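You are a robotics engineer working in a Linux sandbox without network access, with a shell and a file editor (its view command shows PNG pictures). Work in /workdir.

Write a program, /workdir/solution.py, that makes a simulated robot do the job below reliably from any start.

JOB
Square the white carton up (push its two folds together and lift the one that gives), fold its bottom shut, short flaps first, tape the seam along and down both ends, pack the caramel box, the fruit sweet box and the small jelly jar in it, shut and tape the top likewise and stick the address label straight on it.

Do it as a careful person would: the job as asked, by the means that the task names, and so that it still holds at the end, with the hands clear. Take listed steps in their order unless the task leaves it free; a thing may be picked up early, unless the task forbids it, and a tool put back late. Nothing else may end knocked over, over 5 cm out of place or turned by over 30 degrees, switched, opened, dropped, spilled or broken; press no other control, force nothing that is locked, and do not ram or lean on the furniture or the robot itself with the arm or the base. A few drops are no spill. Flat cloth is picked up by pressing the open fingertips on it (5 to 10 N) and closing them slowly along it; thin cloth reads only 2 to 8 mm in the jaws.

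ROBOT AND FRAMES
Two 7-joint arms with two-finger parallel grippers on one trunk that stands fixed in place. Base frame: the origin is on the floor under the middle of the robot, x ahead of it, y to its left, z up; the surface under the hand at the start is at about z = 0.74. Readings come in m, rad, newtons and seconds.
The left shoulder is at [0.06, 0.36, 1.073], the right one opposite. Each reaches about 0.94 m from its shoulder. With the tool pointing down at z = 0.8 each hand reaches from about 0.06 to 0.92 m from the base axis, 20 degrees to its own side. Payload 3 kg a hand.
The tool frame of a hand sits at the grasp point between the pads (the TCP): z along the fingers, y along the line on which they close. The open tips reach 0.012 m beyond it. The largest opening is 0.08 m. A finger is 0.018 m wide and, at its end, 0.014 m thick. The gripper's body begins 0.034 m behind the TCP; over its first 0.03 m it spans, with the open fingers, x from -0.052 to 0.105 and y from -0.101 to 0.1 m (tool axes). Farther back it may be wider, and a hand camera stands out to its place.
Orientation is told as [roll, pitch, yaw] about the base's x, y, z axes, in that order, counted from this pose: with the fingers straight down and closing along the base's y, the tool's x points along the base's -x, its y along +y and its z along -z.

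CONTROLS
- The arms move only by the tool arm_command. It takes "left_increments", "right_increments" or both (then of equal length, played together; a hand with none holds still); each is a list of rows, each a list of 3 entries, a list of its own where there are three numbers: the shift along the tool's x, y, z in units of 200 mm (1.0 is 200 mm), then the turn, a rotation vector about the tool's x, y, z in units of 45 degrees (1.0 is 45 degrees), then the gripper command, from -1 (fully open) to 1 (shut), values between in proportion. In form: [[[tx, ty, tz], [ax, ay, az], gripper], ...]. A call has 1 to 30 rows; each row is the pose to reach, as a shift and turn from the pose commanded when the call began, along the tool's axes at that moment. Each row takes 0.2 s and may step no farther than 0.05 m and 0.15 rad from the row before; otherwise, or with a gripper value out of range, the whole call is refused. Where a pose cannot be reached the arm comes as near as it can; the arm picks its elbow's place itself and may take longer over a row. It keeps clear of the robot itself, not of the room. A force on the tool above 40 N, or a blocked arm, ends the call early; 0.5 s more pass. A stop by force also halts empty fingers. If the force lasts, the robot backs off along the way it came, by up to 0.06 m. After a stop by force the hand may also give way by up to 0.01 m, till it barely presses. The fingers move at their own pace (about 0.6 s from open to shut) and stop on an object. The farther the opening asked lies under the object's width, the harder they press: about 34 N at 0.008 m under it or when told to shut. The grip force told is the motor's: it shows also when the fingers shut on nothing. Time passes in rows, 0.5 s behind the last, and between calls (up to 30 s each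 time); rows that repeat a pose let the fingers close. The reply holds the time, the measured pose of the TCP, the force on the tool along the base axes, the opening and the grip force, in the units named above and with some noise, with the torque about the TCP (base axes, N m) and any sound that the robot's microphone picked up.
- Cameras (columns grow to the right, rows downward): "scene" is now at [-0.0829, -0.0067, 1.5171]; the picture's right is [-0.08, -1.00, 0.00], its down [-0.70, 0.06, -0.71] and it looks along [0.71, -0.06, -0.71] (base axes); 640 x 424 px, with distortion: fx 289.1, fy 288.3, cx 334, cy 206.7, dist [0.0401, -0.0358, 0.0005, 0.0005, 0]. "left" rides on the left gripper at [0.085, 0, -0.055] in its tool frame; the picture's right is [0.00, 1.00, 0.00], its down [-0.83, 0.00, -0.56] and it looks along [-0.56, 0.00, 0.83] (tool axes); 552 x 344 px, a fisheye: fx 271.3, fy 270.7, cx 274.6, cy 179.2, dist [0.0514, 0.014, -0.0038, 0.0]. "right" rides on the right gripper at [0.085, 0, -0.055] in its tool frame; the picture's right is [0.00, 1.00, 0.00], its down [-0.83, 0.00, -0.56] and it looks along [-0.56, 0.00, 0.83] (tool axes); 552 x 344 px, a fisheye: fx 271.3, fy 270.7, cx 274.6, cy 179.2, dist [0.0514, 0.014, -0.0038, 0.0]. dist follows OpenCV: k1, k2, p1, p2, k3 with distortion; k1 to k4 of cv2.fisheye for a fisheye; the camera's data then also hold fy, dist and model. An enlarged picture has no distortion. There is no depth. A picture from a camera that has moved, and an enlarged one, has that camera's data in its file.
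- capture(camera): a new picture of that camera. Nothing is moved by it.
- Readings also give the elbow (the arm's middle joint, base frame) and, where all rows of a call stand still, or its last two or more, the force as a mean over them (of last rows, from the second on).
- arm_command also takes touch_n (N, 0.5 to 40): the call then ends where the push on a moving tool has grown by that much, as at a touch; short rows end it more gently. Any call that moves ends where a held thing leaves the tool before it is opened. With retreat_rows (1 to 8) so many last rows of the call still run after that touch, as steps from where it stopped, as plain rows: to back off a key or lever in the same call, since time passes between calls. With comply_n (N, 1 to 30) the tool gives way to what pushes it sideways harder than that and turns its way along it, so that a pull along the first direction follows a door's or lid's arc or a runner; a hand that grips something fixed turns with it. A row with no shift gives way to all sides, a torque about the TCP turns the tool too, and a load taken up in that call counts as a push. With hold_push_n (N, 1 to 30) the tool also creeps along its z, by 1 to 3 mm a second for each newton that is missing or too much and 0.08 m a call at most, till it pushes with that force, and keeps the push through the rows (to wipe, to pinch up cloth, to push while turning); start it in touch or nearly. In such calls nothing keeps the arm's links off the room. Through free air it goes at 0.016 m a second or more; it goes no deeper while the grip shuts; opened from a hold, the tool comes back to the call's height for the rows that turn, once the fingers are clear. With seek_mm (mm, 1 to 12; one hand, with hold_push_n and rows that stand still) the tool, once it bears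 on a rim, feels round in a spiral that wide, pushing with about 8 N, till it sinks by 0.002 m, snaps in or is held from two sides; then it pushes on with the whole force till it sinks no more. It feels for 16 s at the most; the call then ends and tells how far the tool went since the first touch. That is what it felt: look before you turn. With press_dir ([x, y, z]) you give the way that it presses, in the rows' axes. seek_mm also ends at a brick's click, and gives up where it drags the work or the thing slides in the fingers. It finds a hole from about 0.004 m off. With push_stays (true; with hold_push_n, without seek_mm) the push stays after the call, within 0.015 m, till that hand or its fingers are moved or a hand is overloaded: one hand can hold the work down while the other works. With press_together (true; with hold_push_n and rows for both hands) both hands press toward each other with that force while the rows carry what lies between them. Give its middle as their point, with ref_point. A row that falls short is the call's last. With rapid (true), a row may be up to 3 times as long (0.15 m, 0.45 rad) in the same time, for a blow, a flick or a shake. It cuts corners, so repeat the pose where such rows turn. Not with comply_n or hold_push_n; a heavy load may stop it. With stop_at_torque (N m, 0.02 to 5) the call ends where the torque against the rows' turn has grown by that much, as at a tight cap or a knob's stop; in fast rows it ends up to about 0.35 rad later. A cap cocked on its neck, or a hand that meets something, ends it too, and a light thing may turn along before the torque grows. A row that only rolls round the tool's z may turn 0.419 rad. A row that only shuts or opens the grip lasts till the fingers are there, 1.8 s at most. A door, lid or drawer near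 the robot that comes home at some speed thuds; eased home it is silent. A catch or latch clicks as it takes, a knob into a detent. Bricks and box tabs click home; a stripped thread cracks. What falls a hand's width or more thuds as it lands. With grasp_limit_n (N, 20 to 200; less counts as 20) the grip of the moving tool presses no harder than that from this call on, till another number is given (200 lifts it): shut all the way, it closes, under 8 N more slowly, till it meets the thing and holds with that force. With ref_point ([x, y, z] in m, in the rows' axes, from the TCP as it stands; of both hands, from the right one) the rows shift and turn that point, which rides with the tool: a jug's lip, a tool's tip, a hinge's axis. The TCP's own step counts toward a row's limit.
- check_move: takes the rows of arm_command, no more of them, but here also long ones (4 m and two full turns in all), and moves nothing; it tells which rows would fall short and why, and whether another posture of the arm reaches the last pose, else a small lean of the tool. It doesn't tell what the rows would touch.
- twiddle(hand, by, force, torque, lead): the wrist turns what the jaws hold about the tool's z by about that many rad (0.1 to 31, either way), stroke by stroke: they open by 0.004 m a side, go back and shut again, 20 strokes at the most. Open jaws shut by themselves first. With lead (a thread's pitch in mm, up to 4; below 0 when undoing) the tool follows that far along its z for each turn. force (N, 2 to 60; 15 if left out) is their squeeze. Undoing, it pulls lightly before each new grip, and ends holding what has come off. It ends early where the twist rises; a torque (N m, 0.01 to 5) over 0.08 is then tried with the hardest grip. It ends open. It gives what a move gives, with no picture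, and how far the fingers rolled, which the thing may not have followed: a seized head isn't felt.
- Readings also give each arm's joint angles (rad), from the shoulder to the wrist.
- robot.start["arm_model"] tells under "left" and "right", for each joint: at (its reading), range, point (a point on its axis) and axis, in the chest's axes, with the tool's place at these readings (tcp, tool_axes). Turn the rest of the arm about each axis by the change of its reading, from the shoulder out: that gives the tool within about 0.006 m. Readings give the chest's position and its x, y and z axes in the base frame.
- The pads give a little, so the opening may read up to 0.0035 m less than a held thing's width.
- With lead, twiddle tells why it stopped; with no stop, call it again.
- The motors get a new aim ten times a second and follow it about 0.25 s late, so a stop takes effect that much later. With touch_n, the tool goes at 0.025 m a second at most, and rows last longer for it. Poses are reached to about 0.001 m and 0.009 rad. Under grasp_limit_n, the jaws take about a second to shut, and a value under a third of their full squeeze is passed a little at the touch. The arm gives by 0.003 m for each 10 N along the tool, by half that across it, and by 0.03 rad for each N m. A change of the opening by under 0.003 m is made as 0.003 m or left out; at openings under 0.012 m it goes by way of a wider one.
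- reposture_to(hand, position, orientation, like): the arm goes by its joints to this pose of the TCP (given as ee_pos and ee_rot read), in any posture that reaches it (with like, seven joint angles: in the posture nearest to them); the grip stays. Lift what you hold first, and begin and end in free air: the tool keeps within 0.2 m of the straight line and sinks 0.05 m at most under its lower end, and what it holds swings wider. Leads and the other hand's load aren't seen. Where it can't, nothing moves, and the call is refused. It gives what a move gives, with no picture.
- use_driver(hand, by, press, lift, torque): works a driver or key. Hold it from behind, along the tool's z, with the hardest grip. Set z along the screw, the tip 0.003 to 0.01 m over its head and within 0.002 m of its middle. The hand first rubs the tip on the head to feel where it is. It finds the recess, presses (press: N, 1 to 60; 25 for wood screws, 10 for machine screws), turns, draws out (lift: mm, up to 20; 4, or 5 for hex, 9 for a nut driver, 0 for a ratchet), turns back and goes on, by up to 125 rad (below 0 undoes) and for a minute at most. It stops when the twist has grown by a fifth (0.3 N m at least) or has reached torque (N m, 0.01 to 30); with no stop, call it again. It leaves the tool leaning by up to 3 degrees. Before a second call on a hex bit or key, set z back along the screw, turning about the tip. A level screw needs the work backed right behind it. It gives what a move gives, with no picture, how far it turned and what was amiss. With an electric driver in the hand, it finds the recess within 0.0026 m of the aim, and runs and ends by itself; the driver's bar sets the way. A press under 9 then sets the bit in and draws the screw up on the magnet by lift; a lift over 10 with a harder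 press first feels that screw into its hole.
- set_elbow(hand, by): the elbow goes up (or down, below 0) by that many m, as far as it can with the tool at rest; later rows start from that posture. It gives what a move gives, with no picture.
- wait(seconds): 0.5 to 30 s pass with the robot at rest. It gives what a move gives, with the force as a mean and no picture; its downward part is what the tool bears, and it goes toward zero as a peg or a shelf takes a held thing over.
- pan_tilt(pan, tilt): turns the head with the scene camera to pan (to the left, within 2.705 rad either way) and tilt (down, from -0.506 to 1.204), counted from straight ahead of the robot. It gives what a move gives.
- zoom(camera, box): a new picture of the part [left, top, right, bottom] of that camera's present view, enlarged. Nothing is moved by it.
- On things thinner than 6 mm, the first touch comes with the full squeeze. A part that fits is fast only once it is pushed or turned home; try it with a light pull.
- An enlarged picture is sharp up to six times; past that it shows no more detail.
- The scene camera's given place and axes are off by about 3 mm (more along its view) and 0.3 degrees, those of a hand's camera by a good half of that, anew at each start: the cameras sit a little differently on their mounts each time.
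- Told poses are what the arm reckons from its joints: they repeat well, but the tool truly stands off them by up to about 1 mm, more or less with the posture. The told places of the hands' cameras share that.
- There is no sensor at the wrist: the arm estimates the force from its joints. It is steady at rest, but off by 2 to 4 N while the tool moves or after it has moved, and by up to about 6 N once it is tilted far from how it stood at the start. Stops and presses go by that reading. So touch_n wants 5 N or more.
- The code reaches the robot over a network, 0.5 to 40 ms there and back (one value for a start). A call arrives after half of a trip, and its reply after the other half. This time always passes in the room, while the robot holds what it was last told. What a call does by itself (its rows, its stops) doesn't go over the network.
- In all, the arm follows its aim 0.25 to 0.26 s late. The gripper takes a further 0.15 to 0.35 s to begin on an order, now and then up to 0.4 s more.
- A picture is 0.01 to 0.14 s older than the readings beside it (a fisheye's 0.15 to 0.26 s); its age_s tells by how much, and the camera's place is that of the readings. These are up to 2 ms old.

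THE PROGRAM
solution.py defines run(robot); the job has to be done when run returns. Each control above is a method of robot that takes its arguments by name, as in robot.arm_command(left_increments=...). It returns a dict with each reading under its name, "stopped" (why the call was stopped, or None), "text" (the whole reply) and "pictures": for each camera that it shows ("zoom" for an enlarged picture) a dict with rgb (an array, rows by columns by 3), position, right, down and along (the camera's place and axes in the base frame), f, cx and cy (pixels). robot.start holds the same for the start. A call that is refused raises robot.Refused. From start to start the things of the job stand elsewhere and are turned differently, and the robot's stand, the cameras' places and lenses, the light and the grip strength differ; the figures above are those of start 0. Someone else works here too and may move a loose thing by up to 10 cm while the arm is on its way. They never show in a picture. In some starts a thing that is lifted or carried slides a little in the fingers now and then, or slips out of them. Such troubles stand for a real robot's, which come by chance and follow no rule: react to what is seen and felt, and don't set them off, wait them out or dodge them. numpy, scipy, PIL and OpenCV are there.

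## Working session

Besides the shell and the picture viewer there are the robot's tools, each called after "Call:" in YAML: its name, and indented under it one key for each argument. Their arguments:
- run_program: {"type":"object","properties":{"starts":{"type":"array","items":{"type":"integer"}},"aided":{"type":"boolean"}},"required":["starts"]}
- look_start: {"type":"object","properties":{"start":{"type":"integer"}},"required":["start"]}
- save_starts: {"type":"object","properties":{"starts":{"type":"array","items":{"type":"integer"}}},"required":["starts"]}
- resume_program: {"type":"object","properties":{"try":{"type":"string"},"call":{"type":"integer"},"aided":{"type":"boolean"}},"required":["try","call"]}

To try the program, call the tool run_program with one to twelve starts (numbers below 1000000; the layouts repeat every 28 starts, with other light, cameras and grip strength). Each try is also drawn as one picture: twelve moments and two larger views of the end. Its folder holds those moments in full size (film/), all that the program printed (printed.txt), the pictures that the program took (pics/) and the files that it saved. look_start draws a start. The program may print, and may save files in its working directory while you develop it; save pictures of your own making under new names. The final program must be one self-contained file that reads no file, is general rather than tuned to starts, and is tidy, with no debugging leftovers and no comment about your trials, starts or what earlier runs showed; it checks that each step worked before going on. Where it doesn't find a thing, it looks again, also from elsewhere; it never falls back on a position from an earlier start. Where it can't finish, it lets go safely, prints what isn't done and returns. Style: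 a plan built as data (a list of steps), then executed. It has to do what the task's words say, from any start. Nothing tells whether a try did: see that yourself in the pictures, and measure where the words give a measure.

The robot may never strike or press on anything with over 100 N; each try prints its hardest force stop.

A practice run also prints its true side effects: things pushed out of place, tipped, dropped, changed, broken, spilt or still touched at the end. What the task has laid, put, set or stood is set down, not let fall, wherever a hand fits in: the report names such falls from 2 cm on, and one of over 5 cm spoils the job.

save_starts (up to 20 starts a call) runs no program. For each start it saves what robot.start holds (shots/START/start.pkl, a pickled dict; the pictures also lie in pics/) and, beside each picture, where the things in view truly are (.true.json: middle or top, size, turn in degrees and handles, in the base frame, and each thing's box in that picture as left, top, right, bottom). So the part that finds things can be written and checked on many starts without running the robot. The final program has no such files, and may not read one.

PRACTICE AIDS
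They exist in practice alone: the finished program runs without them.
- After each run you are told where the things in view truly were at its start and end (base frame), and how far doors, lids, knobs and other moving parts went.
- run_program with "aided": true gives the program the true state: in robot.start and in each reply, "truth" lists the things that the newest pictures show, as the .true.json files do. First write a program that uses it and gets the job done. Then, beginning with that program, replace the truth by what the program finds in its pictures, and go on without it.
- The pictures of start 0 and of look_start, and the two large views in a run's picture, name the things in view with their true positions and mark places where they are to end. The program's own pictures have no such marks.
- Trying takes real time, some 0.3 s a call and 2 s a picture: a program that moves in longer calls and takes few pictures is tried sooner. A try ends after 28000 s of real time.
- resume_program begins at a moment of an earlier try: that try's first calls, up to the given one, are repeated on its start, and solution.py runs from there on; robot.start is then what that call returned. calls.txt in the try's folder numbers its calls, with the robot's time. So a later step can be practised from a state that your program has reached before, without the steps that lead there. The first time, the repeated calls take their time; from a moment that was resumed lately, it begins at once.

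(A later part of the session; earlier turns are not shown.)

```bash
cd /workdir && sed -n 112,405p src/g_steps.py
```

```text
    places = [vec(*table.at(depth - 0.373, y, 0)[:2], lying[2] + swing)
              for depth, y, swing in product(steps(0.105, 0.245, 0.02), steps(-0.1, 0.36, 0.015), (0, -10, -20))]
    least = min(0.012, rig.gaps(flat_area(lying), ['table']).min()) - 0.004
    for place in sorted([lying, *places], key=lambda place: norm((place - lying) / (1, 1, 100))):
        if all(rig.gaps(flat_area(passed), ['table']).min() > least for passed in np.linspace(place, lying, 10)):
            yield place


def choose_flat(rig, table, lying, bench):
    """The best of the near places for opening the carton: how awkward it is, the room that it needs, and the place."""
    def rated():
        free = (place for place in flat_places(rig, table, lying)
                if rig.hand_gap('right', opening_paths(laid(*place))['right'][0], ['table']) > 0.025)
        for place in islice(free, 0, None, 2):
            for pair in rig.pairs(opening_paths(laid(*place)))[:1]:
                for cost, hand, way in stand_up_ways(rig, laid(*place), 90, bench)[:1]:
                    stretched = not rig.ways('right', opening_paths(laid(*(place + FARTHER)))['right'], ['arm'])
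                    yield (pair.cost + cost + 8 * norm((place - lying) / (1, 1, 100)) + stretched,
                           np.vstack([swept(rig, left=pair.left), swept(rig, **{hand: way})]), place)

    return cheapest(islice(rated(), 6))


def lay_out(job, aside):
    """The places for the work, with the gun left near its own place or set aside, and how awkward they are."""
    table, lying, home = laid(*job.places['table']), job.places['flat carton'], job.places['tape gun']
    rig = job.rig.imagine([*GOODS, 'flat carton', 'tape gun'])

    def with_gun(place):
        return rig.imagine(**{'tape gun': gun_blocks(place)})

    clear, berth = lying, gun_berth(rig, home)
    cost, needed, bench = choose_bench(rig if aside else with_gun(berth), table, berth)
    if bench is None:
        return np.inf, None
    parking = berth
    if aside:
        work = (placed([block((-0.2, 0.28), (-0.11, 0.11), (0, 0.3))], laid(*bench))
                + placed([block((-0.3, 0.3), (-0.05, 0.5), (0, 0.02))], laid(*home)))
        parking = gun_berth(rig.imagine(work=work), berth, 0.4, (0, 40, -40, 80))
        clear = next((place for place in flat_places(with_gun(home), table, lying)
                      if distance(gun_blocks(berth), flat_area(place)).min() > 0.025), lying)
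    further, more, flat = choose_flat(with_gun(parking if aside else home), table, clear, bench)
    job.log('benches', round(cost, 1), round(further, 1))
    if flat is None:
        return np.inf, None
    points = np.vstack([*map(flat_area, (lying, (lying + flat) / 2, clear, flat)), footprint(bench, (-0.24, 0.2), (-0.12, 0.12))])
    return cost + further + 2 * aside, Layout(clear, flat, bench, home, berth, parking, aside,
                                              np.vstack([needed, more, np.insert(points, 3, 0, axis=1)]))


def plan_places(job):
    options = [lay_out(job, False)]
    if options[0][0] > 16:
        options.append(lay_out(job, True))
    job.layout = cheapest(options)[1]
    if job.layout is None:
        raise Failed('there is no place where both arms can work on the carton')
    job.log('places', job.layoutlog())


def stand_up_ways(rig, flat, angle, bench):
    """The best way of each hand that can stand the carton up, the better one first."""
    return sorted((way.cost, hand, way) for hand in HANDS
                  for way in rig.ways(hand, stand_up_paths(flat, angle, bench, hand), ['arm', 'carton'], 0.1)[:1])


def lies_free(job, name, place, margin):
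    """Whether one of the goods at this place is so far from the room needed for the work."""
    needed = job.layout.needed
    return (distance(placed(goods_blocks(name), laid(*place)), needed[:, :3]) > needed[:, 3] + margin).all()


def shift_goods(job, name, suits):
    """Moves one of the goods to a free spot that suits: if possible one from which it can be packed."""
    rig, table, (length, width, _) = job.rig, laid(*job.places['table']), GOODS[name] / 2

    def remoteness(spot):
        beyond = norm(spot[:2] - (SHOULDER * FLIP['left'])[:2]) - (0.84 if name == JAR else 0.755)
        return (beyond > 0) * (1 + 10 * beyond + abs(spot[2]) / 45) + norm((spot - table.at(0 if name == JAR else -0.4, 0.8, 0))[:2])

    spots = [vec(*table.at(x, y, 0)[:2], heading(table.R[:, 0]) + yaw)
             for x, y, yaw in product(steps(-0.31, 0.1, 0.025), steps(0.1, 0.64, 0.025), (0, 45, -45, 90))]
    spots = list(islice((spot for spot in sorted(spots, key=remoteness) if suits(spot)
                         and rig.gaps(footprint(spot, (-length, length), (-width, width)), ['table', name]).min() > 0.05), 0, 60, 5))
    job.log('spots', name, len(spots), spots[:1])
    if not spots:
        raise Failed('there is no room to set the %s aside' % name)
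    if 'left' not in job.held:
        slants = product((-22, 22, 45), [0]) if name == JAR else product((0, 22, -22, 45), (0, 12, -12))
        grips = [goods_grip(name, pitch, roll, offset, play)
                 for pitch, roll in sorted(slants, key=lambda s: abs(s[0]) + 4 * abs(s[1])) for play in (0.02, 0.01)
                 for offset in ((0,) if name == JAR else (0, 0.025, -0.025))]
        job.take('left', name, grips, 0.02, (0,) if name == JAR else (0, 28, -28))
    job.put('left', [spot + (0, 0, spin) for spot in spots for spin in range(0, 360, LOADS[name].period)])


def packable(rig, name, place):
    """Whether one of the goods can be taken from this place with the grip that it is packed with."""
    grips = [laid(*(place + Z * spin)) @ BERTHS[name].grip for spin in range(0, 360, LOADS[name].period)]
    return bool(rig.ways('left', [[above(grip), grip, grip + 0.01 * X] for grip in grips], ['arm', name], 1))


def clear_goods(job):
    """Sets aside the goods that lie in the way or could not be packed from where they lie."""
    for name in (JAR, CARAMEL, FRUIT):
        later = job.rig.imagine(['flat carton'], carton=Carton(job.layout.bench, UPRIGHT).blocks())
        if not (name in later.room and lies_free(job, name, job.places[name], 0.02) and packable(later, name, job.places[name])):
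            shift_goods(job, name, lambda spot: lies_free(job, name, spot, 0.03))


def slide_carton(job, goal=None):
    if 'tube' not in job.places:
        job.rig.park('right')
        job.slide('left', 'flat carton', job.layout.flat if goal is None else goal, (0.085, 0, 0.012), 7)


def overbend(job, hand, hand_at):
    """Bends the lying carton on from square, lets the creases set, and eases it back.

    The hand runs ahead of the wall's arc, so that it drags the carton a little and cannot slide off its edge.
    """
    rig, angles = job.rig, steps(90, 134, 1.2)
    shift = rig.pose(hand).p - hand_at(90).p + 0.025 * unit(hand_at(91).p - hand_at(89).p)
    path = [hand_at(a) + shift for a in angles]
    job.log('alone')
    rig.move(hand, path[0], step=0.004)
    job.log('ahead')
    for _ in range(4):
        if angles[rig.progress(hand, path)] < 130:
            rig.play({hand: path[rig.progress(hand, path) + 1:]}, touch_n=12)
            job.log('bent', angles[rig.progress(hand, path)], (rig.pose(hand).p - path[rig.progress(hand, path)].p)[2])
    rig.robot.wait(seconds=SETTING_TIME)
    angle = angles[rig.progress(hand, path)]
    rig.play({hand: rig.fitted(hand, [hand_at(a) + shift + Z * 0.0002 * (angle - a) for a in steps(angle, 82, 1.2)], Z)})
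    job.log('eased')
    job.rise(hand, 0.03)


def raise_fold(job, flat, angle):
    """Pushes the folds together and lifts the right one, from this angle of the short walls to far past square."""
    rig, u = job.rig, flat.R[:, 0]
    rig.move_both({hand: paths[0][1] + Z * 0.002 for hand, paths in opening_paths(flat, angle).items()}, 0.005, touch_n=12)
    job.lower('left', backstop(flat, angle), 0.004, 6)
    rig.move('right', lifted_fold(flat, angle) + u * 0.012, step=0.004, touch_n=12)
    rig.move('right', lifted_fold(flat, angle) - u * 0.025, step=0.002, touch_n=8)
    flat = flat + u * ((rig.pose('left').at(-TIP_HALF, 0, TIP) - flat.p) @ u + LONG)

    def arc(first, last, size):
        return [lifted_fold(flat, max(a, angle)) for a in steps(first, last, size)]

    def check(at, least, most):
        job.log('arc', at, (rig.pose('right').p - lifted_fold(flat, max(at, angle)).p) @ flat.R)
        if not least < (lifted_fold(flat, max(at, angle)).p - rig.pose('right').p) @ u < most:
            raise Failed('the fold does not rise')

    for first, last in ((1, FLAT), (FLAT, 4), (4, 7), (7, 18)):
        if last >= angle:
            rig.press('right', arc(first, last, (last - first) / 8), -u, 19 + 3 * job.tries)
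            check(last, -0.004, 0.025)
    rig.play({'right': [pose - u * 0.003 for pose in arc(19, 45, 1.6)]}, touch_n=12)
    check(45, -0.015, 0.015)
    job.note_tube(*place_of(flat), 90)
    left = rig.pose('left')
    rig.move('left', left.turned(backstop(flat, 90).R @ left.R.T, left.at(TIP_HALF, 0, TIP)) + Z * 0.001)
    rig.play({'right': arc(46, 78, 1.6)})
    rig.press('right', arc(78, 87, 0.5), -Z, FIRM)
    job.log('arc', 87, (rig.pose('right').p - lifted_fold(flat, 87).p) @ flat.R)
    left = rig.pose('left')
    rig.move('left', *(left - u * out + Z * up for out, up in ((0.006, 0), (0.013, 0), (0.03, 0.002), (0.07, 0.1), (0.2, 0.15))))
    overbend(job, 'right', lambda a: lifted_fold(flat, a))


def open_carton(job):
    if 'tube' in job.places:
        return
    rig = job.rig
    try:
        rig.approach_both(opening_paths(laid(*job.places['flat carton'])), ['flat carton'])
    except Unreachable:
        job.layout = job.layout._replace(flat=job.layout.flat - FARTHER)
        raise
    place, share = fit([rig.view(hand) for hand in HANDS], lambda *at: FLAT_OUTLINE.moved(laid(*at)),
                       job.places['flat carton'], vec(0.01, 0.01, 2), 0.016)
    job.log('find', 'flat carton', place, 0, share)
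    if share < 0.3:
        raise Failed('the flat carton is no longer where it was')
    del rig.room['flat carton']
    job.note_tube(*place, 45)
    raise_fold(job, laid(*place), FLAT)


def sight_tube(job):
    """Measures where the opened carton lies and how far it is open."""
    rig, guess = job.rig, job.places['tube'][:3]
    views = job.look_at(laid(*guess).at(0, 0, 0.12), HANDS)

    def best(guesses):
        return max((fit(views, lying_tube, values, vec(0.02, 0.02, 8, 10), 0.03) for values in guesses), key=lambda found: found[1])

    values, share = best([*guess, angle] for angle in (90, 75))
    if share < 0.6:
        values, share = best([values, *([*hunt(views[0], lying_tube, [*guess, angle]), angle] for angle in (90, 70, 50, 30, 15, 4))])
    job.log('tube', values, share)
    if share < 0.4:
        raise Failed('the carton is not to be seen')
    job.note_tube(*values)
    return laid(*values[:3]), values[3]


def push_back(job, flat, by):
    """Pushes the half open carton to the right by its left fold."""
    rig, u = job.rig, flat.R[:, 0]
    start = backstop(flat, FLAT).jaws(0.08) + Z * 0.002
    path = [start + Z * 0.1, start, start + u * by, start + u * (by - 0.02) + Z * 0.1]
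    rig.park('right')
    rig.approach('left', [[pose + Z * 0.004 for pose in path]], ['carton', 'pushed'])
    rig.move('left', *path, step=0.005, touch_n=12)
    job.note_tube(*place_of(flat + u * by), job.places['tube'][3])


def bend_from_above(job, flat, angle):
    """Bends the nearly square carton on with one hand on its upper wall."""
    rig, turns = job.rig, (0, 180, -30, 150, 30, 210)
    hand, index = rig.approach_either([[on_tube(flat, angle, toward) + Z * 0.03, *(on_tube(flat, a, toward) for a in steps(angle, 140, 10))]
                                       for toward in turns], ['carton'], 0.05)
    job.lower(hand, on_tube(flat, angle, turns[index]), 0.002, 5)
    rig.press(hand, [on_tube(flat, max(a, angle), turns[index]) for a in steps(angle - 12, 90, 1)], -Z, FIRM)
    overbend(job, hand, lambda a: on_tube(flat, a, turns[index]))


def square_carton(job):
    for least in (87, 86, 85, 83, 80):
        flat, angle = sight_tube(job)
        astray = (laid(*job.layout.flat).p - flat.p) @ flat.R[:, 0]
        if angle > least - 3 * job.tries:
            return
        if angle < 4:
            del job.places['tube'], job.rig.room['carton']
            job.note('flat carton', place_of(flat))
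            raise Failed('the carton is still flat')
        if angle > 78:
            bend_from_above(job, flat, angle)
        elif astray > 0.03:
            push_back(job, flat, astray + 0.01)
        else:
            job.rig.approach_both(opening_paths(flat, angle), ['carton'])
            raise_fold(job, flat, angle)
    raise Failed('the carton does not stay square')


def stand_carton_up(job):
    rig = job.rig
    flat, angle = laid(*job.places['tube'][:3]), job.places['tube'][3]
    ways = stand_up_ways(rig, flat, angle, job.layout.bench)
    if not ways:
        raise Failed('no arm can stand the carton up')
    hand = ways[0][1]
    paths = stand_up_paths(flat, angle, job.layout.bench, hand)
    rig.park(other(hand))
    before, pinch, *carry, down = paths[rig.approach(hand, paths, ['carton'], 0.1)]
    rig.move(hand, pinch, step=0.01)
    rig.jaws(hand, 0, grasp_limit_n=20)
    job.log('pinch', hand, rig.width(hand))
    if not 0.001 < rig.width(hand) < 0.008:
        rig.jaws(hand, pinch.opening)
        rig.move(hand, before)
        raise Failed('the flap is not in the fingers')
    if rig.move(hand, *carry, step=0.012) or rig.width(hand) < 0.001:
        rig.jaws(hand, pinch.opening)
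        raise Failed('the carton has slipped out of the hand')
    job.log('carried', rig.width(hand))
    job.lower(hand, down, 0.006, 5)
    job.log('down')
    rig.jaws(hand, 0.03)
    job.rise(hand, 0.06)
    job.bench, job.carton = job.layout.bench, Carton(job.layout.bench, BOTTOM_UP)
    job.note_carton()


def fold_short_flaps(job):
    rig = job.rig
    paths, carton = job.close_in(short_flap_paths), job.carton
    if not rig.play({hand: between(path[:-2], 0.006) for hand, path in paths.items()}, touch_n=18):
        rig.play({hand: between(path[-3:], 0.001) for hand, path in paths.items()}, touch_n=8)
    angle = 5 * min(rig.progress(hand, path) for hand, path in paths.items()) - 5
    job.log('folded', angle)
    rig.robot.wait(seconds=SETTING_TIME)
    rig.retrace(paths, 26)
    rig.move_both({hand: rig.pose(hand) + carton.u * SIDE[hand] * 0.07 * (angle > 90) + Z * 0.02 for hand in HANDS})
    job.note_carton(short=min(92, 0.6 * angle))
    if angle < 138:
        raise Failed('the short flaps catch on something')
```

```bash
cd /workdir && cat src/c_rig.py src/e_paths.py
```

```text
# ---------------------------------------------------------------- moving the robot

Way = namedtuple('Way', 'cost index track poses opening')
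Pair = namedtuple('Pair', 'cost left right')


def other(hand):
    return HANDS[hand == 'left']


def crowding(gaps):
    """How awkward it is for the arms to work with these gaps between them."""
    return np.interp(gaps.min(), (0.002, 0.014, 0.04), (3, 1, 0), left=np.inf)


def rest(hand):
    return Pose((0.3, -SIDE[hand] * 0.52, 1.15), DOWN)


class Rig:
    """The robot, with what is known of the room round it."""

    def __init__(self, robot):
        self.robot = robot
        self.reading = robot.wait(seconds=0.5)
        self.opening = {h: self.width(h) for h in HANDS}
        self.load = {h: [] for h in HANDS}
        self.views = {}
        self.room = {'table': [Box((1.0, 0, TABLE), np.eye(3), (0.62, 1.5, 0.1))],
                     'stand': [Box((-0.15, 0, 1.0), np.eye(3), (0.15, 0.13, 0.62)),
                               Box((0, 0, TABLE - 0.1), np.eye(3), (0.18, 0.6, 0.1))]}
        self.random = np.random.default_rng(0)
        self.seeds = np.clip(self.random.normal(Q_EASY, 1.0, (70, 7)), Q_LOW, Q_HIGH)

    def imagine(self, without=(), load=(), **things):
        """The robot in a room that lacks some things and has others, with this load in its right hand."""
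        rig = copy(self)
        rig.room = {name: boxes for name, boxes in self.room.items() if name not in without} | things
        rig.load = {'left': [], 'right': list(load)}
        return rig

    def joints(self, hand):
        return np.array(self.reading[hand + '_joint angles'])

    def pose(self, hand):
        R = Rotation.from_euler('xyz', self.reading[hand + '_ee_rot']).as_matrix() @ DOWN
        return Pose(self.reading[hand + '_ee_pos'], R, self.opening[hand])

    def width(self, hand):
        return self.reading[hand + '_grip_width']

    def play(self, paths, aimed=None, **options):
        """Runs the rows of one hand or both; tells whether they were stopped early.

        A hand that bears on something keeps its push, unless the pose at which it was last aimed is given.
        """
        count = max(map(len, paths.values()))
        for first in range(0, count, 30):
            rows, ends = {}, {}
            for hand, path in paths.items():
                now = aimed or self.pose(hand)
                part = [path[min(i, len(path) - 1)] for i in range(first, min(count, first + 30))]
                rows[hand + '_increments'] = [
                    [(now.R.T @ (to.p - now.p) / 0.2).tolist(),
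                     (Rotation.from_matrix(now.R.T @ to.R).as_rotvec(degrees=True) / 45).tolist(),
                     float(np.clip(1 - to.opening / 0.04, -1, 1))] for to in part]
                self.opening[hand], ends[hand] = part[-1].opening, part[-1].p
            aimed = aimed and part[-1]
            self.reading = self.robot.arm_command(**rows, **options)
            if self.reading['stopped']:
                return True
            if 'out of reach' in self.reading['text'] and (aimed or max(norm(self.pose(hand).p - ends[hand]) for hand in ends) > 0.012):
                raise Failed('an arm cannot follow its path')
        return False

    def move(self, hand, *poses, step=0.02, **options):
        return self.play({hand: between([self.pose(hand), *poses], step)}, **options)

    def move_both(self, goals, step=0.02, **options):
        return self.play({h: between([self.pose(h), goals[h]], step) for h in goals}, **options)

    def progress(self, hand, path):
        """To which pose of the path the hand has got."""
        return np.argmin([norm(pose.p - self.pose(hand).p) for pose in path])

    def retrace(self, paths, count):
        """Takes the hands back along their paths, by so many poses at most."""
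        self.play({hand: between([self.pose(hand), *path[self.progress(hand, path[1:])::-1][:count - 1]]) for hand, path in paths.items()})

    def jaws(self, hand, opening, **options):
        if opening != self.opening[hand]:
            self.play({hand: [self.pose(hand).jaws(opening)]}, **options)

    def fitted(self, hand, path, way):
        """The path, shifted along this way so that it begins level with the hand."""
        return [pose + way * ((self.pose(hand).p - path[0].p) @ way) for pose in path]

    def press(self, hand, path, way, force, **options):
        """Follows the path from where the hand is while pushing this way with this force."""
        for first in range(0, len(path) - 1, 29):
            self.play({hand: self.fitted(hand, path[first:first + 30], way)},
                      hold_push_n=force, press_dir=(way @ self.pose(hand).R).tolist(), **options)

    def balls(self, hand, Q, opening=None):
        fingers = finger_balls(self.opening[hand] if opening is None else opening)
        return body(hand, Q, fingers + self.load[hand])

    def gaps(self, points, ignore=()):
        """How far each point is from the nearest thing in the room."""
        return distance([box for name in self.room if name not in ignore for box in self.room[name]], points)

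    def hand_gap(self, hand, poses, ignore=()):
        """The least gap between the hand with its load and the room at these poses."""
        balls = np.vstack([HAND_BALLS, finger_balls(poses[0].opening) + self.load[hand]])
        return (self.gaps(np.array([pose.all(balls) for pose in poses]), ignore) - balls[:, 3]).min()

    def clearance(self, hand, Q, ignore=(), opening=None):
        """For each row of joint angles, the least gap between this arm and anything else."""
        middles, radii = self.balls(hand, Q, opening)
        gaps = [(self.gaps(middles[:, FOOT:], ignore) - radii[FOOT:]).min(1),
                apart(middles[:, WRIST:], radii[WRIST:], middles[:, :FOOT + 1], radii[:FOOT + 1]) - 0.02]
        if 'arm' not in ignore:
            gaps.append(apart(middles, radii, *self.balls(other(hand), self.joints(other(hand))[None])) - 0.01)
        return np.min(gaps, 0)

    def ways(self, hand, paths, ignore=(), dislike=0.0):
        """Postures in which the arm can follow one of the paths, best first; later paths are disliked by so much each."""
        found = []
        for index, path in enumerate(paths):
            if dislike and found and found[0].cost < dislike * index + 0.1:
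                break
            poses = path[:1] + between(path, 0.04, 0.15)
            if self.hand_gap(hand, poses, ignore) < 0:
                continue
            tight = np.interp(self.hand_gap(hand, poses, [*ignore, 'table']), (0, 0.01, 0.02), (3, 0.6, 0))
            Q = stances(hand, path[0], np.vstack([self.joints(hand), self.seeds]))
            if not len(Q):
                continue
            tracks, miss = follow(hand, poses, Q)
            for track in tracks[miss < 1e-3]:
                middles, radii = body(hand, track[:4] if 'pushed' in ignore else track)
                arm = self.gaps(middles[:, FOOT:FLANGE]) - radii[FOOT:FLANGE]
                links = arm[:, :WRIST - FOOT].min()
                if links > 0.012 and arm.min() > 0 and self.clearance(hand, track, ignore, path[0].opening).min() > 0:
                    moves = norm(np.diff(track, axis=0))
                    cost = (0.1 * norm(track - Q_EASY).mean() + 0.05 * (moves.sum() + norm(track[0] - self.joints(hand)))
                            + np.maximum(0, moves - 0.4).sum() + 3 * max(0, 0.3 - slack(track).min())
                            + 10 * max(0, 0.07 - links, 0.03 - arm.min()) + tight + dislike * index
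                            + 0.4 * (norm(Q[miss > 1e-3] - track[0]) < 0.3).any())
                    found.append(Way(cost, index, track, poses, path[0].opening))
            found.sort(key=lambda way: way.cost)
        return found

    def pairs(self, paths, ignore=()):
        """Ways for the left and the right arm that keep clear of each other, best first."""
        sides = []
        for hand in HANDS:
            ways = self.ways(hand, paths[hand], ['arm', *ignore])
            ways = [way for index in range(len(paths[hand])) for way in [w for w in ways if w.index == index][:16:2]]
            sides.append([(way, *self.balls(hand, way.track[np.linspace(0, len(way.track) - 1, 20).astype(int)], way.opening))
                          for way in ways])
        found = [Pair(left.cost + right.cost + crowding(apart(*a, *b)), left, right) for (left, *a), (right, *b) in product(*sides)
                 if left.index == right.index or 'alike' not in paths]
        return sorted((pair for pair in found if pair.cost < np.inf), key=lambda pair: pair.cost)

    def route(self, hand, goal):
        """Joint angles by way of which the arm gets to the goal through free air."""
        start = self.joints(hand)
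        ends = self.clearance(hand, np.array([start, goal])) - 0.002

        def free(a, b):
            Q = np.linspace(a, b, int(np.abs(b - a).max() / 0.04) + 2)
            need = np.minimum(ends[0] + 0.04 * norm(Q - start), ends[1] + 0.04 * norm(Q - goal))
            return (self.clearance(hand, Q) > np.minimum(0.03, need)).all()

        if free(start, goal):
            return [goal]
        trees = [[[start]], [[goal]]]
        for i in range(600):
            via = start + np.clip(self.random.uniform(-0.4, 1.4), 0, 1) * (goal - start)
            via = solve(hand, tool_pose(hand, via) + self.random.normal(0.12 * Z, 0.05), via[None])[0][0]
            via = np.clip(self.random.normal(via, min(0.8, i / 250)), Q_LOW + 0.05, Q_HIGH - 0.05)
            if self.clearance(hand, via[None])[0] < 0.03:
                continue
            joined = []
            for tree in trees:
                nearest = sorted(tree[1:], key=lambda branch: norm(branch[-1] - via))[:2]
                branch = next((b for b in tree[:1] + nearest if free(b[-1], via)), None)
                if branch:
                    tree.append(branch + [via])
                    joined.append(branch)
            if len(joined) == 2:
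                return joined[0][1:] + [via] + joined[1][::-1]
        return None

    def swing(self, hand, goal, stride=0.7):
        start = self.joints(hand)
        for q in np.linspace(start, goal, int(np.abs(goal - start)[:6].max() / stride) + 2)[1:]:
            to = tool_pose(hand, q)
            try:
                self.reading = self.robot.reposture_to(
                    hand=hand, position=to.p.tolist(), like=q.tolist(),
                    orientation=Rotation.from_matrix(to.R @ DOWN).as_euler('xyz').tolist())
            except self.robot.Refused:
                if stride < 0.3:
                    raise
                self.swing(hand, q, 0.2)
            if self.reading['stopped']:
                raise Failed('the %s arm was stopped on its way' % hand)

    def travel(self, hand, way):
        """Takes the arm to the beginning of a way; tells whether it got there, in a posture from which it can go on."""
        route = self.route(hand, way.track[0])
        try:
            for q in route or []:
                self.swing(hand, q)
        except self.robot.Refused:
            return False
        return bool(route) and follow(hand, way.poses, self.joints(hand)[None])[1][0] < 0.002

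    def approach(self, hand, paths, ignore=(), dislike=0.0):
        """Takes the hand to the beginning of the path that suits the arm best, and tells which one that is."""
        for way in self.ways(hand, paths, ignore, dislike)[:12:2]:
            if self.travel(hand, way):
                self.jaws(hand, way.opening)
                return way.index
        raise Unreachable('the %s arm finds no way there' % hand)

    def approach_either(self, paths, ignore=(), dislike=0.0):
        """As approach, with the empty hand that suits best; gives that hand and its path."""
        rated = [(way.cost, hand) for hand in HANDS if not self.load[hand] for way in self.ways(hand, paths, ['arm', *ignore], dislike)[:1]]
        if not rated:
            raise Unreachable('neither arm finds a way there')
        hand = min(rated)[1]
        self.park(other(hand))
        return hand, self.approach(hand, paths, ignore, dislike)

    def approach_both(self, paths, ignore=()):
        """Takes each hand to the beginning of one of its paths, and gives these paths."""
        for pair in self.pairs(paths, ignore)[:20:5]:
            ways = pair._asdict()
            order = sorted(HANDS, key=lambda h: -self.clearance(h, ways[h].track[:1], ignore)[0])
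            if self.clearance(order[0], ways[order[0]].track[:1], ignore)[0] < 0:
                self.park(order[1])
            if all(self.travel(hand, ways[hand]) for hand in order):
                chosen = {hand: paths[hand][ways[hand].index] for hand in HANDS}
                self.move_both({hand: chosen[hand][0] for hand in HANDS})
                return chosen
        raise Unreachable('the arms find no way there together')

    def park(self, *hands):
        for hand in hands:
            goal = rest(hand).jaws(self.opening[hand])
            if norm(self.pose(hand).p - goal.p) > 0.02:
                self.approach(hand, [[goal], [goal + Z * 0.1 + Y * SIDE[hand] * 0.1]], dislike=2)

    def view(self, camera, around=None):
        """A new picture; an enlarged one if points are given that it should show."""
        (a, a_size), (b, b_size) = (self.balls(hand, self.joints(hand)[None]) for hand in HANDS)
        parts = np.vstack([a[0], b[0]]), np.hstack([a_size, b_size])
        if around is None:
            self.views[camera] = View(self.robot.capture(camera=camera)['pictures'][camera], *parts)
            return self.views[camera]
        height, width, _ = self.views[camera].rgb.shape
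        x, y = self.views[camera].pixels(np.array(around))
        box = np.clip([x.min(), y.min(), x.max(), y.max()], 0, [width, height] * 2).astype(int)
        return View(self.robot.zoom(camera=camera, box=box.tolist())['pictures']['zoom'], *parts)


# ---------------------------------------------------------------- paths of the hands

TIP, TIP_HALF, TIP_THICK = 0.012, 0.0088, 0.014
GUN_GRIP = Pose((-0.041, -0.018, 0.029), axes(vec(sin(25), 0, -cos(25)), X), 0.045)
GUN_ROLLER, GUN_HUB = vec(0.141, -0.05, 0.029), vec(0.037, 0.008, 0.054)
GUN_BALLS = [*((0.037 + 0.026 * cos(a), 0.008 + 0.026 * sin(a), 0.029, 0.034) for a in range(0, 360, 72)),
             (0.125, -0.04, 0.029, 0.03), (-0.138, -0.018, 0.029, 0.02), (-0.1, -0.018, 0.029, 0.02)]
ROLLER, TAIL = 0.0125, 0.055    # the roller's radius; how far the tape runs down each end
GUN_TILTS = (110, 60)    # how far the gun points down at the right wall, and to cut
ROLLER_PUSH = (8, 6.5, 5.6)    # how hard the roller presses, in N: less the farther it is to the side of the jaws
PUSH_GIVE, TWIST_GIVE = 0.0004, 2.5    # how far arm and grip yield: m for each N, degrees for each N m
PAD = 0.025    # the length over which the pads bear on the gun's handle
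LABEL_ASIDE = 0.042    # how far from the seam the label's middle lies


def leaning(toward, deg, camera):
    """Tool axes with the fingers down and the wrist leaning toward a level direction."""
    return axes(-Z * cos(deg) - toward * sin(deg), camera)


def tip_at(point, R, way, opening=0.0):
    """The hand whose fingertips, pressing this way, just touch the point."""
    return Pose(point - R @ vec(np.sign(R[:, 0] @ way) * TIP_HALF, 0, TIP), R, opening)


def drag_paths(pose, goal, point, opening=0.06):
    """The open fingertips come down on this point of a thing and take it to the goal."""
    touches = [tip_at(vec(*point), leaning(out, lean, -out), -Z, opening)
               for lean in (0, 25) for a in range(0, 360, 45) for out in [turn(Z, a) @ X]]
    return [[pose @ t + Z * 0.16, pose @ t + Z * 0.003, goal @ t + Z * 0.003, goal @ t + Z * 0.16] for t in touches]


def backstop(flat, angle):
    """The left hand at the left fold of the lying carton, leaning away once that is well open."""
    u = flat.R[:, 0]
    return tip_at(flat.at(FOLDS[0] - 0.026, 0, 0), leaning(-u, 8 if angle < 45 else 25, -u), -Z)


def lifted_fold(flat, angle):
    """The right hand at the right fold, with the short wall raised so far."""
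    u = flat.R[:, 0]
    return tip_at(flat.at(LONG + 2 * WIDE * cos(angle), 0, CARD + 2 * WIDE * sin(angle)), leaning(u, 25, -u), -u)


def opening_paths(flat, angle=FLAT):
    before, aside = lifted_fold(flat, angle) + flat.R[:, 0] * 0.012, backstop(flat, 90) - flat.R[:, 0] * 0.2 + Z * 0.15
    return {'left': [[backstop(flat, angle) + Z * 0.1, *(backstop(flat, a) + Z * 0.006 for a in [angle] + [90] * 9), aside]],
            'right': [[before + Z * 0.1, before + Z * 0.006, *(lifted_fold(flat, a) for a in steps(angle + 6, 134, 8)),
                       lifted_fold(flat, 134) - flat.R[:, 0] * 0.03]]}


def on_tube(flat, angle, toward):
    """The open hand on the upper wall of the lying carton."""
    out = turn(Z, toward) @ flat.R[:, 0]
    return tip_at(flat.at(0.095 + 2 * WIDE * cos(angle), 0, 2 * CARD + 2 * WIDE * sin(angle)), leaning(out, 10, out), -Z, 0.06)


def stand_up_path(flat, angle, goal, hand, slant):
    """Pinches the upper flap of the lying carton and stands the carton at the goal with that flap up."""
    u, w, _ = flat.R.T
    middle = flat.at(WIDE * cos(angle), 0, CARD + WIDE * sin(angle))
    pinch = Pose(flat.at(2 * WIDE * cos(angle), 0.02 - HIGH - FLAP, 1.5 * CARD + 2 * WIDE * sin(angle)),
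                 turn(Z, SIDE[hand] * slant) @ axes(w, SIDE[hand] * u), 0.04)
    shift, swing = vec(*goal[:2], TABLE + HIGH + FLAP) - middle, wrap(goal[2] - heading(u))
    carry = [pinch.jaws(0).turned(turn(Z, swing * k) @ turn(u, -90 * k), middle) + shift * k + Z * (0.085 - 0.05 * k ** 4)
             for k in steps(0, 1, 0.04)]
    return [pinch - w * 0.06, pinch, *carry, carry[-1] - Z * 0.03]


def stand_up_paths(flat, angle, goal, hand):
    return [stand_up_path(flat, angle, goal, hand, slant) for slant in (0, 15, -15)]


def push_paths(carton, goal, out):
    """The open fingertips push on the wall that faces this way, in the carton's axes, till the carton stands at the goal."""
    point = out * vec(LONG + CARD, WIDE + CARD, 0) + Z * max(0.075, carton.height - 0.09)
    styles = [(45, 1, 0), (70, -1, 0), (40, 1, 35), (40, 1, -35)]
    if carton.long == 90 and carton.height < point[2] + 0.04:
        styles[:2] = (0, 1, 0), (0, -1, 0)
    touches = [tip_at(point, turn(out, roll) @ leaning(out, lean, camera * out), -out, 0.08) for lean, camera, roll in styles]
    start, end, off = laid(*carton.place), laid(*goal), out * 0.04 + Z * 0.02
    return [[start @ (touch + off), start @ touch, end @ touch, end @ (touch + off)] for touch in touches]


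def on_flap(hinge, out, angle, reach, R, corners):
    """The open hand with these corners of its fingertips on the outside of a flap that is folded so far."""
    along, normal = Z * cos(angle) - out * sin(angle), out * cos(angle) + Z * sin(angle)
    corners = np.array(corners) @ R.T
    return Pose(hinge + along * (reach - corners.mean(0) @ along) + normal * (CARD / 2 - (corners @ normal).min()), R, 0.08)


def short_flap_path(carton, hand, camera):
    out = SIDE[hand] * carton.u
    R = leaning(out, 10, camera * carton.w)
    inward = -np.sign(R[:, 1] @ out)
    hinge = carton.at(SIDE[hand] * (LONG + CARD / 2), -camera * 0.026, -1.5 * CARD)
    arc = [on_flap(hinge, out, a, np.interp(a, [90, 130, 160], [0.05, 0.042, 0.034]), R,
                   [(0, inward * y, TIP) for y in (0.04, 0.04 + TIP_THICK)]) for a in steps(0, 155, 5)]
    return [arc[0] + out * 0.025] + arc


def short_flap_paths(carton):
    """Both hands have their cameras on the same side, or they would push the carton out of square."""
    return {hand: [short_flap_path(carton, hand, camera) for camera in (1, -1)] for hand in HANDS} | {'alike': True}


def long_flap_path(carton, hand, lean, camera):
    out = -SIDE[hand] * carton.w
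    R = leaning(out, lean, camera * out)
    arc = [on_flap(carton.at(0, 0, -CARD / 2) + out * (WIDE + CARD / 2), out, a, 0.047, R, [(x, 0, TIP) for x in (-TIP_HALF, TIP_HALF)])
           for a in steps(0, 92, 5)]
    return [arc[0] + out * 0.025] + arc


def long_flap_paths(carton):
    return {hand: [long_flap_path(carton, hand, *style) for style in ((0, 1), (15, 1), (30, 1), (45, -1))] for hand in HANDS}


def straddle_path(carton):
    """The open left hand comes down on both long flaps."""
    hold = tip_at(carton.at(-0.08, 0, 0), leaning(-carton.u, 20, -carton.u), -Z, 0.08)
    return [hold + Z * 0.08, hold]


def steady_paths(carton):
    """The left hand comes down on the far edge of the top, beside the gun's way."""
    holds = [tip_at(carton.at(along, 0.068, 0), leaning(out, lean, camera * out), -Z, 0.045)
             for along, toward, lean, camera in ((-0.08, 0, 15, 1), (-0.08, 0, 35, 1), (-0.08, 0, 60, -1), (-0.08, 30, 60, -1),
                                                 (-0.08, 30, 45, 1), (0.04, 0, 15, 1), (0.04, 30, 65, -1))
             for out in [turn(Z, toward) @ carton.w]]
    return [[hold + Z * 0.025, hold] for hold in holds]


def tape_legs(carton, grip, last=18, extra=0.0):
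    """The gun hand's way: to the right wall, up it, on to the top, along the seam, down the left wall to the cut, and off.

    At the left wall the gun has the last tilt: the smaller that is, the weaker the grip may be.
    On the walls the hand presses deeper and deeper, by the extra depth in all, since the jaws yield as it goes.
    """
    def gun(along, height, tilt, facing=None):
        roller, R = carton.at(along, 0, height), axes(-carton.w, carton.u * cos(tilt) - Z * sin(tilt))
        hand = Pose(roller - R @ GUN_ROLLER, R) @ grip.jaws(0)
        if facing is None:
            return hand
        way = -carton.u * cos(facing) - Z * sin(facing)
        lever = np.cross(roller - hand.p, way) @ carton.w
        force = np.interp(abs(lever), (0.07, 0.11, 0.16), ROLLER_PUSH)
        return hand.turned(turn(carton.w, TWIST_GIVE * lever * force), hand.p) + way * PUSH_GIVE * force

    wall, top, middle, (first, cut) = LONG + CARD + ROLLER, ROLLER, min(35, last + 14), GUN_TILTS
    return [[gun(wall + 0.05, 0.02, first), gun(wall + 0.03, -TAIL, first), gun(wall + 0.006, -TAIL, first)],
            [gun(wall, -TAIL, first, 0), gun(wall - extra / 3, -TAIL, first, 0), gun(wall - extra, -0.006, first, 0),
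             gun(wall + 0.004, -0.002, first), gun(wall - 0.003, top + 0.002, first), gun(LONG - 0.007, top + 0.002, first)],
            [gun(LONG - 0.007, top, first, 90), gun(0.04, top, first, 90), gun(0.04, top + 0.001, first)],
            [*(gun(0.04 - 0.13 * k, top, first + (middle - first) * k, 90) for k in steps(0, 1, 0.034)), gun(-LONG - 0.006, top, middle, 90),
             gun(-LONG - 0.008, top + 0.003, middle), gun(-wall - 0.008, 0.009, last), gun(-wall - 0.008, -0.007, last)],
            [gun(-wall, -0.007, last, 180), gun(extra / 3 - wall, -TAIL, last, 180), *(gun(-wall, -TAIL, tilt, 180) for tilt in steps(last, cut, 2))],
            [gun(-wall - 0.035, -TAIL, cut)]]


# Ways to grip the end of the gun's handle: the side on which the hand's camera is, and how far the hand leans.
HOISTS = [(1, 20), (-1, 0), (-1, -20), (-1, 20), (1, 45)]


def hoist_paths(gun, side):
    """Lifts the gun, which lies upright (1) or overturned (-1), by the end of its handle till it hangs."""
    grips = [gun @ Pose((-0.138, -0.018 * side, 0.026 + 0.003 * side), leaning(-X, lean, camera * X), 0.05) for camera, lean in HOISTS]
    return [[above(grip) + Z * 0.05, grip, grip.jaws(0) + Z * 0.33] for grip in grips]


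def landing_path(goal, camera):
    """Swings the nose of the hanging gun forward, and lays the gun down nose first."""
    arc = [goal @ Pose((0.15 - 0.288 * cos(a), -0.018, 0.029 + 0.288 * sin(a)), leaning(-X, 20, camera * X)) for a in steps(78, 0, 6)]
    return [goal @ Pose((-0.14, -0.018, 0.42), leaning(-X, -20, camera * X)), arc[0] + Z * 0.03, *arc]


def flip_keys(carton, out):
    """The middle of the grip on the short wall that faces this way, and gap, rise, slant and roll through a flip."""
    wall = carton.pose.p - Z * (CARD / 2 + HIGH + 0.014) + out * (LONG + CARD)
    up, down = TABLE + 0.18 - wall[2], TABLE + CARD / 2 + HIGH + 0.014 - wall[2]
    return wall, ([(0.025, 0, 18, 0)] + [(0, up * k, 18 * (1 - k), 0) for k in steps(0, 1, 0.125)]
                  + [(0, up, 0, roll) for roll in steps(5, 180, 5)]
                  + [(0, up + (down - up) * k, 25 * k, 180) for k in sin(steps(6, 90, 6))] + [(0.03, down, 25, 180)])


def driver_path(carton, sense):
    """The open left hand, which turns the carton over."""
    wall, keys = flip_keys(carton, -carton.u)
    level = Pose(wall - carton.u * TIP, axes(carton.u, -Z), 0.08)
    return [level.turned(turn(carton.u, sense * roll), wall).turned(turn(carton.w, slant), wall + Z * TIP_HALF)
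            - carton.u * gap + Z * rise for gap, rise, slant, roll in keys]


def pivot_path(carton, swing):
    """The shut right hand, on one corner of whose fingers the carton turns."""
    u = carton.u
    wall, keys = flip_keys(carton, u)
    R = turn(u, swing) @ turn(Z, -8) @ leaning(u, 43, u)
    pivot = tip_at(wall + Z * 0.009, R, -u) + R[:, 1] * np.sign(R[:, 1] @ u) * TIP_THICK
    return [pivot + u * gap + Z * rise for gap, rise, _, _ in keys]


def flip_paths(carton):
    return {'left': [driver_path(carton, sense) for sense in (1, -1)], 'right': [pivot_path(carton, swing) for swing in (0, 20, -20, 35)]}


def goods_grip(name, pitch=0, roll=0, offset=0.0, play=0.02):
    _, width, height = GOODS[name]
    return Pose((offset, 0, height - (0.005 if name == JAR else 0.002)), turn(X, roll) @ turn(Y, pitch) @ DOWN, width + play)


# Where each of the goods goes on the carton's floor, how far it is tilted on the way so that the hand fits in, and its grip.
Berth = namedtuple('Berth', 'place tilt detour grip')
BERTHS = {CARAMEL: Berth((0.028, 0.035, 90), -11, 0, goods_grip(CARAMEL, offset=-0.008)),
          FRUIT: Berth((-0.032, -0.019, -90), 20, -0.008, goods_grip(FRUIT, offset=0.01)),
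          JAR: Berth((0.02, -0.05, -90), -9, 0.008, goods_grip(JAR, pitch=-24))}


def packing_path(carton, name, grip):
    place, tilt, detour, _ = BERTHS[name]
    rest = laid(*carton.place) @ Pose((*place[:2], 2 * CARD), turn(Z, place[2]))
    goal = (rest @ grip.jaws(0)).turned(turn(carton.w, tilt), rest.p + carton.u * np.sign(tilt) * GOODS[name][1] / 2)
    entry, aside = goal + carton.u * detour, -0.012 * rest.R[:, 0]
    return [entry + aside + Z * 0.24, entry + aside + Z * 0.17, entry + Z * 0.15, entry + Z * 0.008, goal + Z * 0.007, goal]


# Ways to pinch the label: the side on which the hand's camera is, and how far the hand is turned in the plane of its pads.
PINCHES = [(side, swivel) for swivel in (0, 30, -30, 50) for side in (1, -1)]


def pinching(slope, style):
    """Tool axes with which the label runs down from the pads at this slope."""
    return axes(vec(cos(slope), 0, -sin(slope)), style[0] * Y) @ turn(Y, style[1])


def pinch_path(label, style):
    """The open fingers go round the free end of the label and lift it; shut, they draw it off the feeder."""
    pinch = label @ Pose((-0.048, 0, 0.077), pinching(35, style), 0.03)
    return [pinch + label.R @ vec(x, 0, z) for x, z in ((-0.06, 0.11), (-0.04, 0.01), (0, 0), (0.004, 0.016), (-0.06, 0.11))]


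def label_path(goal, style):
    """Lays the label, far end first, so that its middle comes to lie at the goal."""
    def down(angle):
        return vec(cos(angle), 0, -sin(angle))

    lay = [goal @ Pose(0.055 * X - 0.038 * (down(far) + down(middle)) - 0.029 * down(near), pinching(near, style))
           for far, middle, near in ((53, 48, 35), (25, 48, 45), (0, 40, 52), (0, 20, 58), (0, 4, 62))]
    return [lay[0] + Z * 0.05, *lay, lay[-1] - goal.R @ (0.05 * down(62) + 0.025 * X)]


def label_paths(carton, style):
    return [label_path(carton.pose @ Pose((0, LABEL_ASIDE, 0), turn(Z, yaw)), style) for yaw in (0, 180)]
```

```bash
cd /workdir && cat dev/lg.sh dev/mk.sh dev/final.sh; ls dev; dev/lg.sh 089_start75 22 | cut -c1-260 | tail -40; dev/lg.sh 089_start75 23 | cut -c1-260 | head -20
```

```text
#!/bin/bash
# lg.sh RUN STEP [n-th] : the log of one step, shortened
awk -v s="$2" -v k="${3:-1}" '/^== /{on=($2==s && ++n==k)} on' /workdir/runs/$1/log.txt | sed -E 's/ (lb|rb)=[0-9]+//g; s/([^0-9])0\.([0-9])/\1.\2/g; s/\. / /g; s/\.\]/]/g; s/ tilt=\.[0-4]$//' | if [ -n "$S" ]; then sed -E "s/ th=.*//"; else cat; fi | cut -c1-${W:-150}
#!/bin/bash
# mk.sh LAST [run-prefix step [extra file]] : dev build; resumes before that step of that run
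cd /workdir; { cat src/[a-y]*.py dev/dbg.py; echo "_LAST = ${1:-99}"; echo "_LOUD = ${LOUD:-0}"; } > solution.py
if [ -n "$2" ] && [ "$2" != - ]; then python3 - $2 $3 <<'P'
import sys,glob,pickle,base64,zlib
d=glob.glob('runs/%s*'%sys.argv[1])[0]; b=open('%s/state%s.pkl'%(d,sys.argv[2]),'rb').read(); st=pickle.loads(b)
open('solution.py','a').write('_STATE = %r\n'%base64.b64encode(zlib.compress(b)).decode())
print('resume',d[5:],st['n'],'t',st['t'],[l for l in open(d+'/calls.txt').read().split('\n') if l.startswith('%d '%st['n'])])
P
else echo "_STATE = None" >> solution.py; fi
[ -n "$4" ] && cat $4 >> solution.py; python3 -m py_compile solution.py
#!/bin/bash
# final build: src without the dev log lines
cd /workdir; python3 - <<'P'
import glob,re
s=''.join(open(f).read() for f in sorted(glob.glob('src/*.py')))
s=s.replace("    def log(self, *words):\n        pass\n\n","")
s=re.sub(r"(?m)^ *(job|self)\.log\(.*\n","",s)
open('solution.py','w').write(s)
P
python3 -m py_compile solution.py && wc solution.py; grep -n "log(" solution.py | grep -v np.log
base.py
bench.py
bsurvey.py
cases.pkl
cases.py
chk.py
dbg.py
dry.py
dry.sh
dry_stubs.py
e1.py
e_long.py
e_short.py
e_short2.py
ed.py
fake.py
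final.sh
g0.py
kin.py
l0.py
last.sh
lay.py
lay2.py
layouts.pkl
lg.sh
mk.sh
mkset.py
mont.py
off.py
offl.py
ov.py
set.pkl
src_088
src_old
st.py
summ.py
t_feas.py
t_hyp.py
t_hyp2.py
t_hyp3.py
t_lay.py
t_plan.py
t_see.py
top.py
tp.py
v.sh
why.py
== 22 tape the top #447 t=954 real 1356
#450 sight [.632 .1 ] [-49 1 0 .6 -1.9 -2.7] .91 ERR -0,-4/-.1 bt=42 ft=42 lt=96 rt=96 th=88.7 c=[.633 .104 .795] yaw=-48.8
#455 poised 12 1.7 F [-0 -1 0] [-0 2 -4] bt=42 ft=42 rt=96 th=88.7 c=[.633 .104 .795] yaw=-48.9
#456 in hand .0001 .6667 F [-0 -1 0] [-0 2 -4] bt=42 ft=42 lt=96 rt=96 th=88.7 c=[.633 .104 .795] yaw=-48.9
#460 confirm [.635 .1 ] [-48.8 -1.4 -0 .5 -3.1 -2.6] .67 ERR 2,-5/.1 bt=42 ft=42 lt=96 rt=96 th=88.7 c=[.632 .104 .795] yaw=-48.9
#462 held rol [187 -0 20] w=22.0 G=20 M=-.21 off [-1 -1 -2] F [-3 -4 22] [ 1 2 -4] lt=96 rt=96 th=88.7 c=[.633 .104 .795] yaw=-48.8
#464 bear .0026 rol [132 -0 -52] w=22.2 G=20 M=-.82 off [-1 -1 -3] F [-3 -4 24] [ 4 1 -4] lt=96 rt=96 th=88.7 c=[.633 .104 .795] yaw=-48.8
#465 bear .0043 rol [130 0 -51] w=22.2 G=20 M=-.71 off [-2 -0 -3] F [-3 -4 24] [ 5 1 -4] lt=96 rt=96 th=88.7 c=[.633 .104 .795] yaw=-48.8
#466 rolled [109 15] .3 rol [107 -0 14] w=22.0 G=20 M=-.22 off [ 0 -1 -2] F [-3 -4 24] [ 1 2 -3] lt=96 rt=95 th=88.7 c=[.633 .104 .795] yaw=-48.8
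#467 bear .0006 rol [109 -0 12] w=22.0 G=21 M=.36 off [ 0 -2 -2] F [-3 -4 24] [2 3 3] lt=96 rt=96 th=88.7 c=[.633 .104 .795] yaw=-48.8
#468 rolled [36 13] .1 rol [35 0 13] w=22.0 G=20 M=-.27 off [ 0 -1 -1] F [-4 -4 26] [ 1 1 -3] lt=96 rt=96 th=88.7 c=[.633 .104 .795] yaw=-48.8
#473 steady 2 .8 .0265 F [ 2 -0 -0] [ 1 1 -4] lt=96 rt=96 th=88.7 c=[.633 .104 .795] yaw=-48.8
#476 rolled [-6 9] .1 rol [-5 0 12] w=22.0 G=20 M=-.21 off [-1 -1 -0] F [ 2 -1 24] [1 2 6] lt=96 rt=96 th=88.7 c=[.633 .104 .795] yaw=-48.8
#477 rolled [-54 7] -.9 rol [-50 1 11] w=22.2 G=20 M=-.75 off [-0 0 0] F [ 1 -2 25] [1 1 4] lt=96 rt=96 th=88.7 c=[.633 .104 .795] yaw=-48.8
#478 rolled [-97 4] -.9 rol [-96 0 7] w=22.7 G=20 M=-.71 off [-1 1 1] F [-1 -2 24] [-0 3 0] lt=96 rt=96 th=88.7 c=[.633 .104 .795] yaw=-48.8
#479 rolled [-148 -8] -.2 rol [-148 -0 -8] w=22.0 G=20 M=.25 off [ 0 -1 -1] F [-1 -2 24] [ 0 2 -2] lt=96 rt=96 th=88.7 c=[.633 .104 .795] yaw=-48.8
#480 bear .0019 rol [-138 1 -5] w=22.0 G=20 M=.10 off [ 0 -1 0] F [-0 -2 24] [-3 3 -4] lt=96 rt=96 th=88.7 c=[.633 .104 .795] yaw=-48.8
#481 rolled [-132 -51] .5 rol [-134 -0 -53] w=22.4 G=20 M=.36 off [-0 -2 -0] F [-0 -1 24] [-3 1 -5] lt=96 rt=96 th=88.7 c=[.633 .104 .795] yaw=-48.8
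#482 rolled [-129 -53] 1.0 rol [-137 1 -52] w=23.1 G=20 M=.48 off [ 1 -3 -0] F [-1 -1 23] [-8 1 1] lt=96 rt=96 th=88.7 c=[.633 .104 .795] yaw=-48.8
== 23 put the tape gun down again #484 t=1053 real 1514
  !SLIP #485 red tape gun [ 36 -18  18] [ 38 -14  18] -50.0 90
  !MOVED #488 caramel box [.677 .108 .763] [.812, -.085, .763] 49.0 6
  !MOVED #488 small jelly jar [.603 .057 .774] [.744, -.143, .774] -109.0 4
  !MOVED #488 white carton [.697 .163 .795] [.827, -.03, .795] -42.0 90
  !SLIP #489 red tape gun [ 38 -14  18] [ 37 -18  18] -60.0 38
  !SLIP #493 red tape gun [ 37 -18  18] [ 41 -15 -13] 4.0 37
  !SLIP #495 red tape gun [ 41 -15 -13] [16 31 68] -22.0 0
```

```bash
cd /workdir && cat dev/harness.py 2>/dev/null | head -150; grep -h -o "heard: [^|]*" runs/089_start7*/log.txt | cut -c1-60 | sort | uniq -c | sort -rn | head -20
```

```text
(no output)
```

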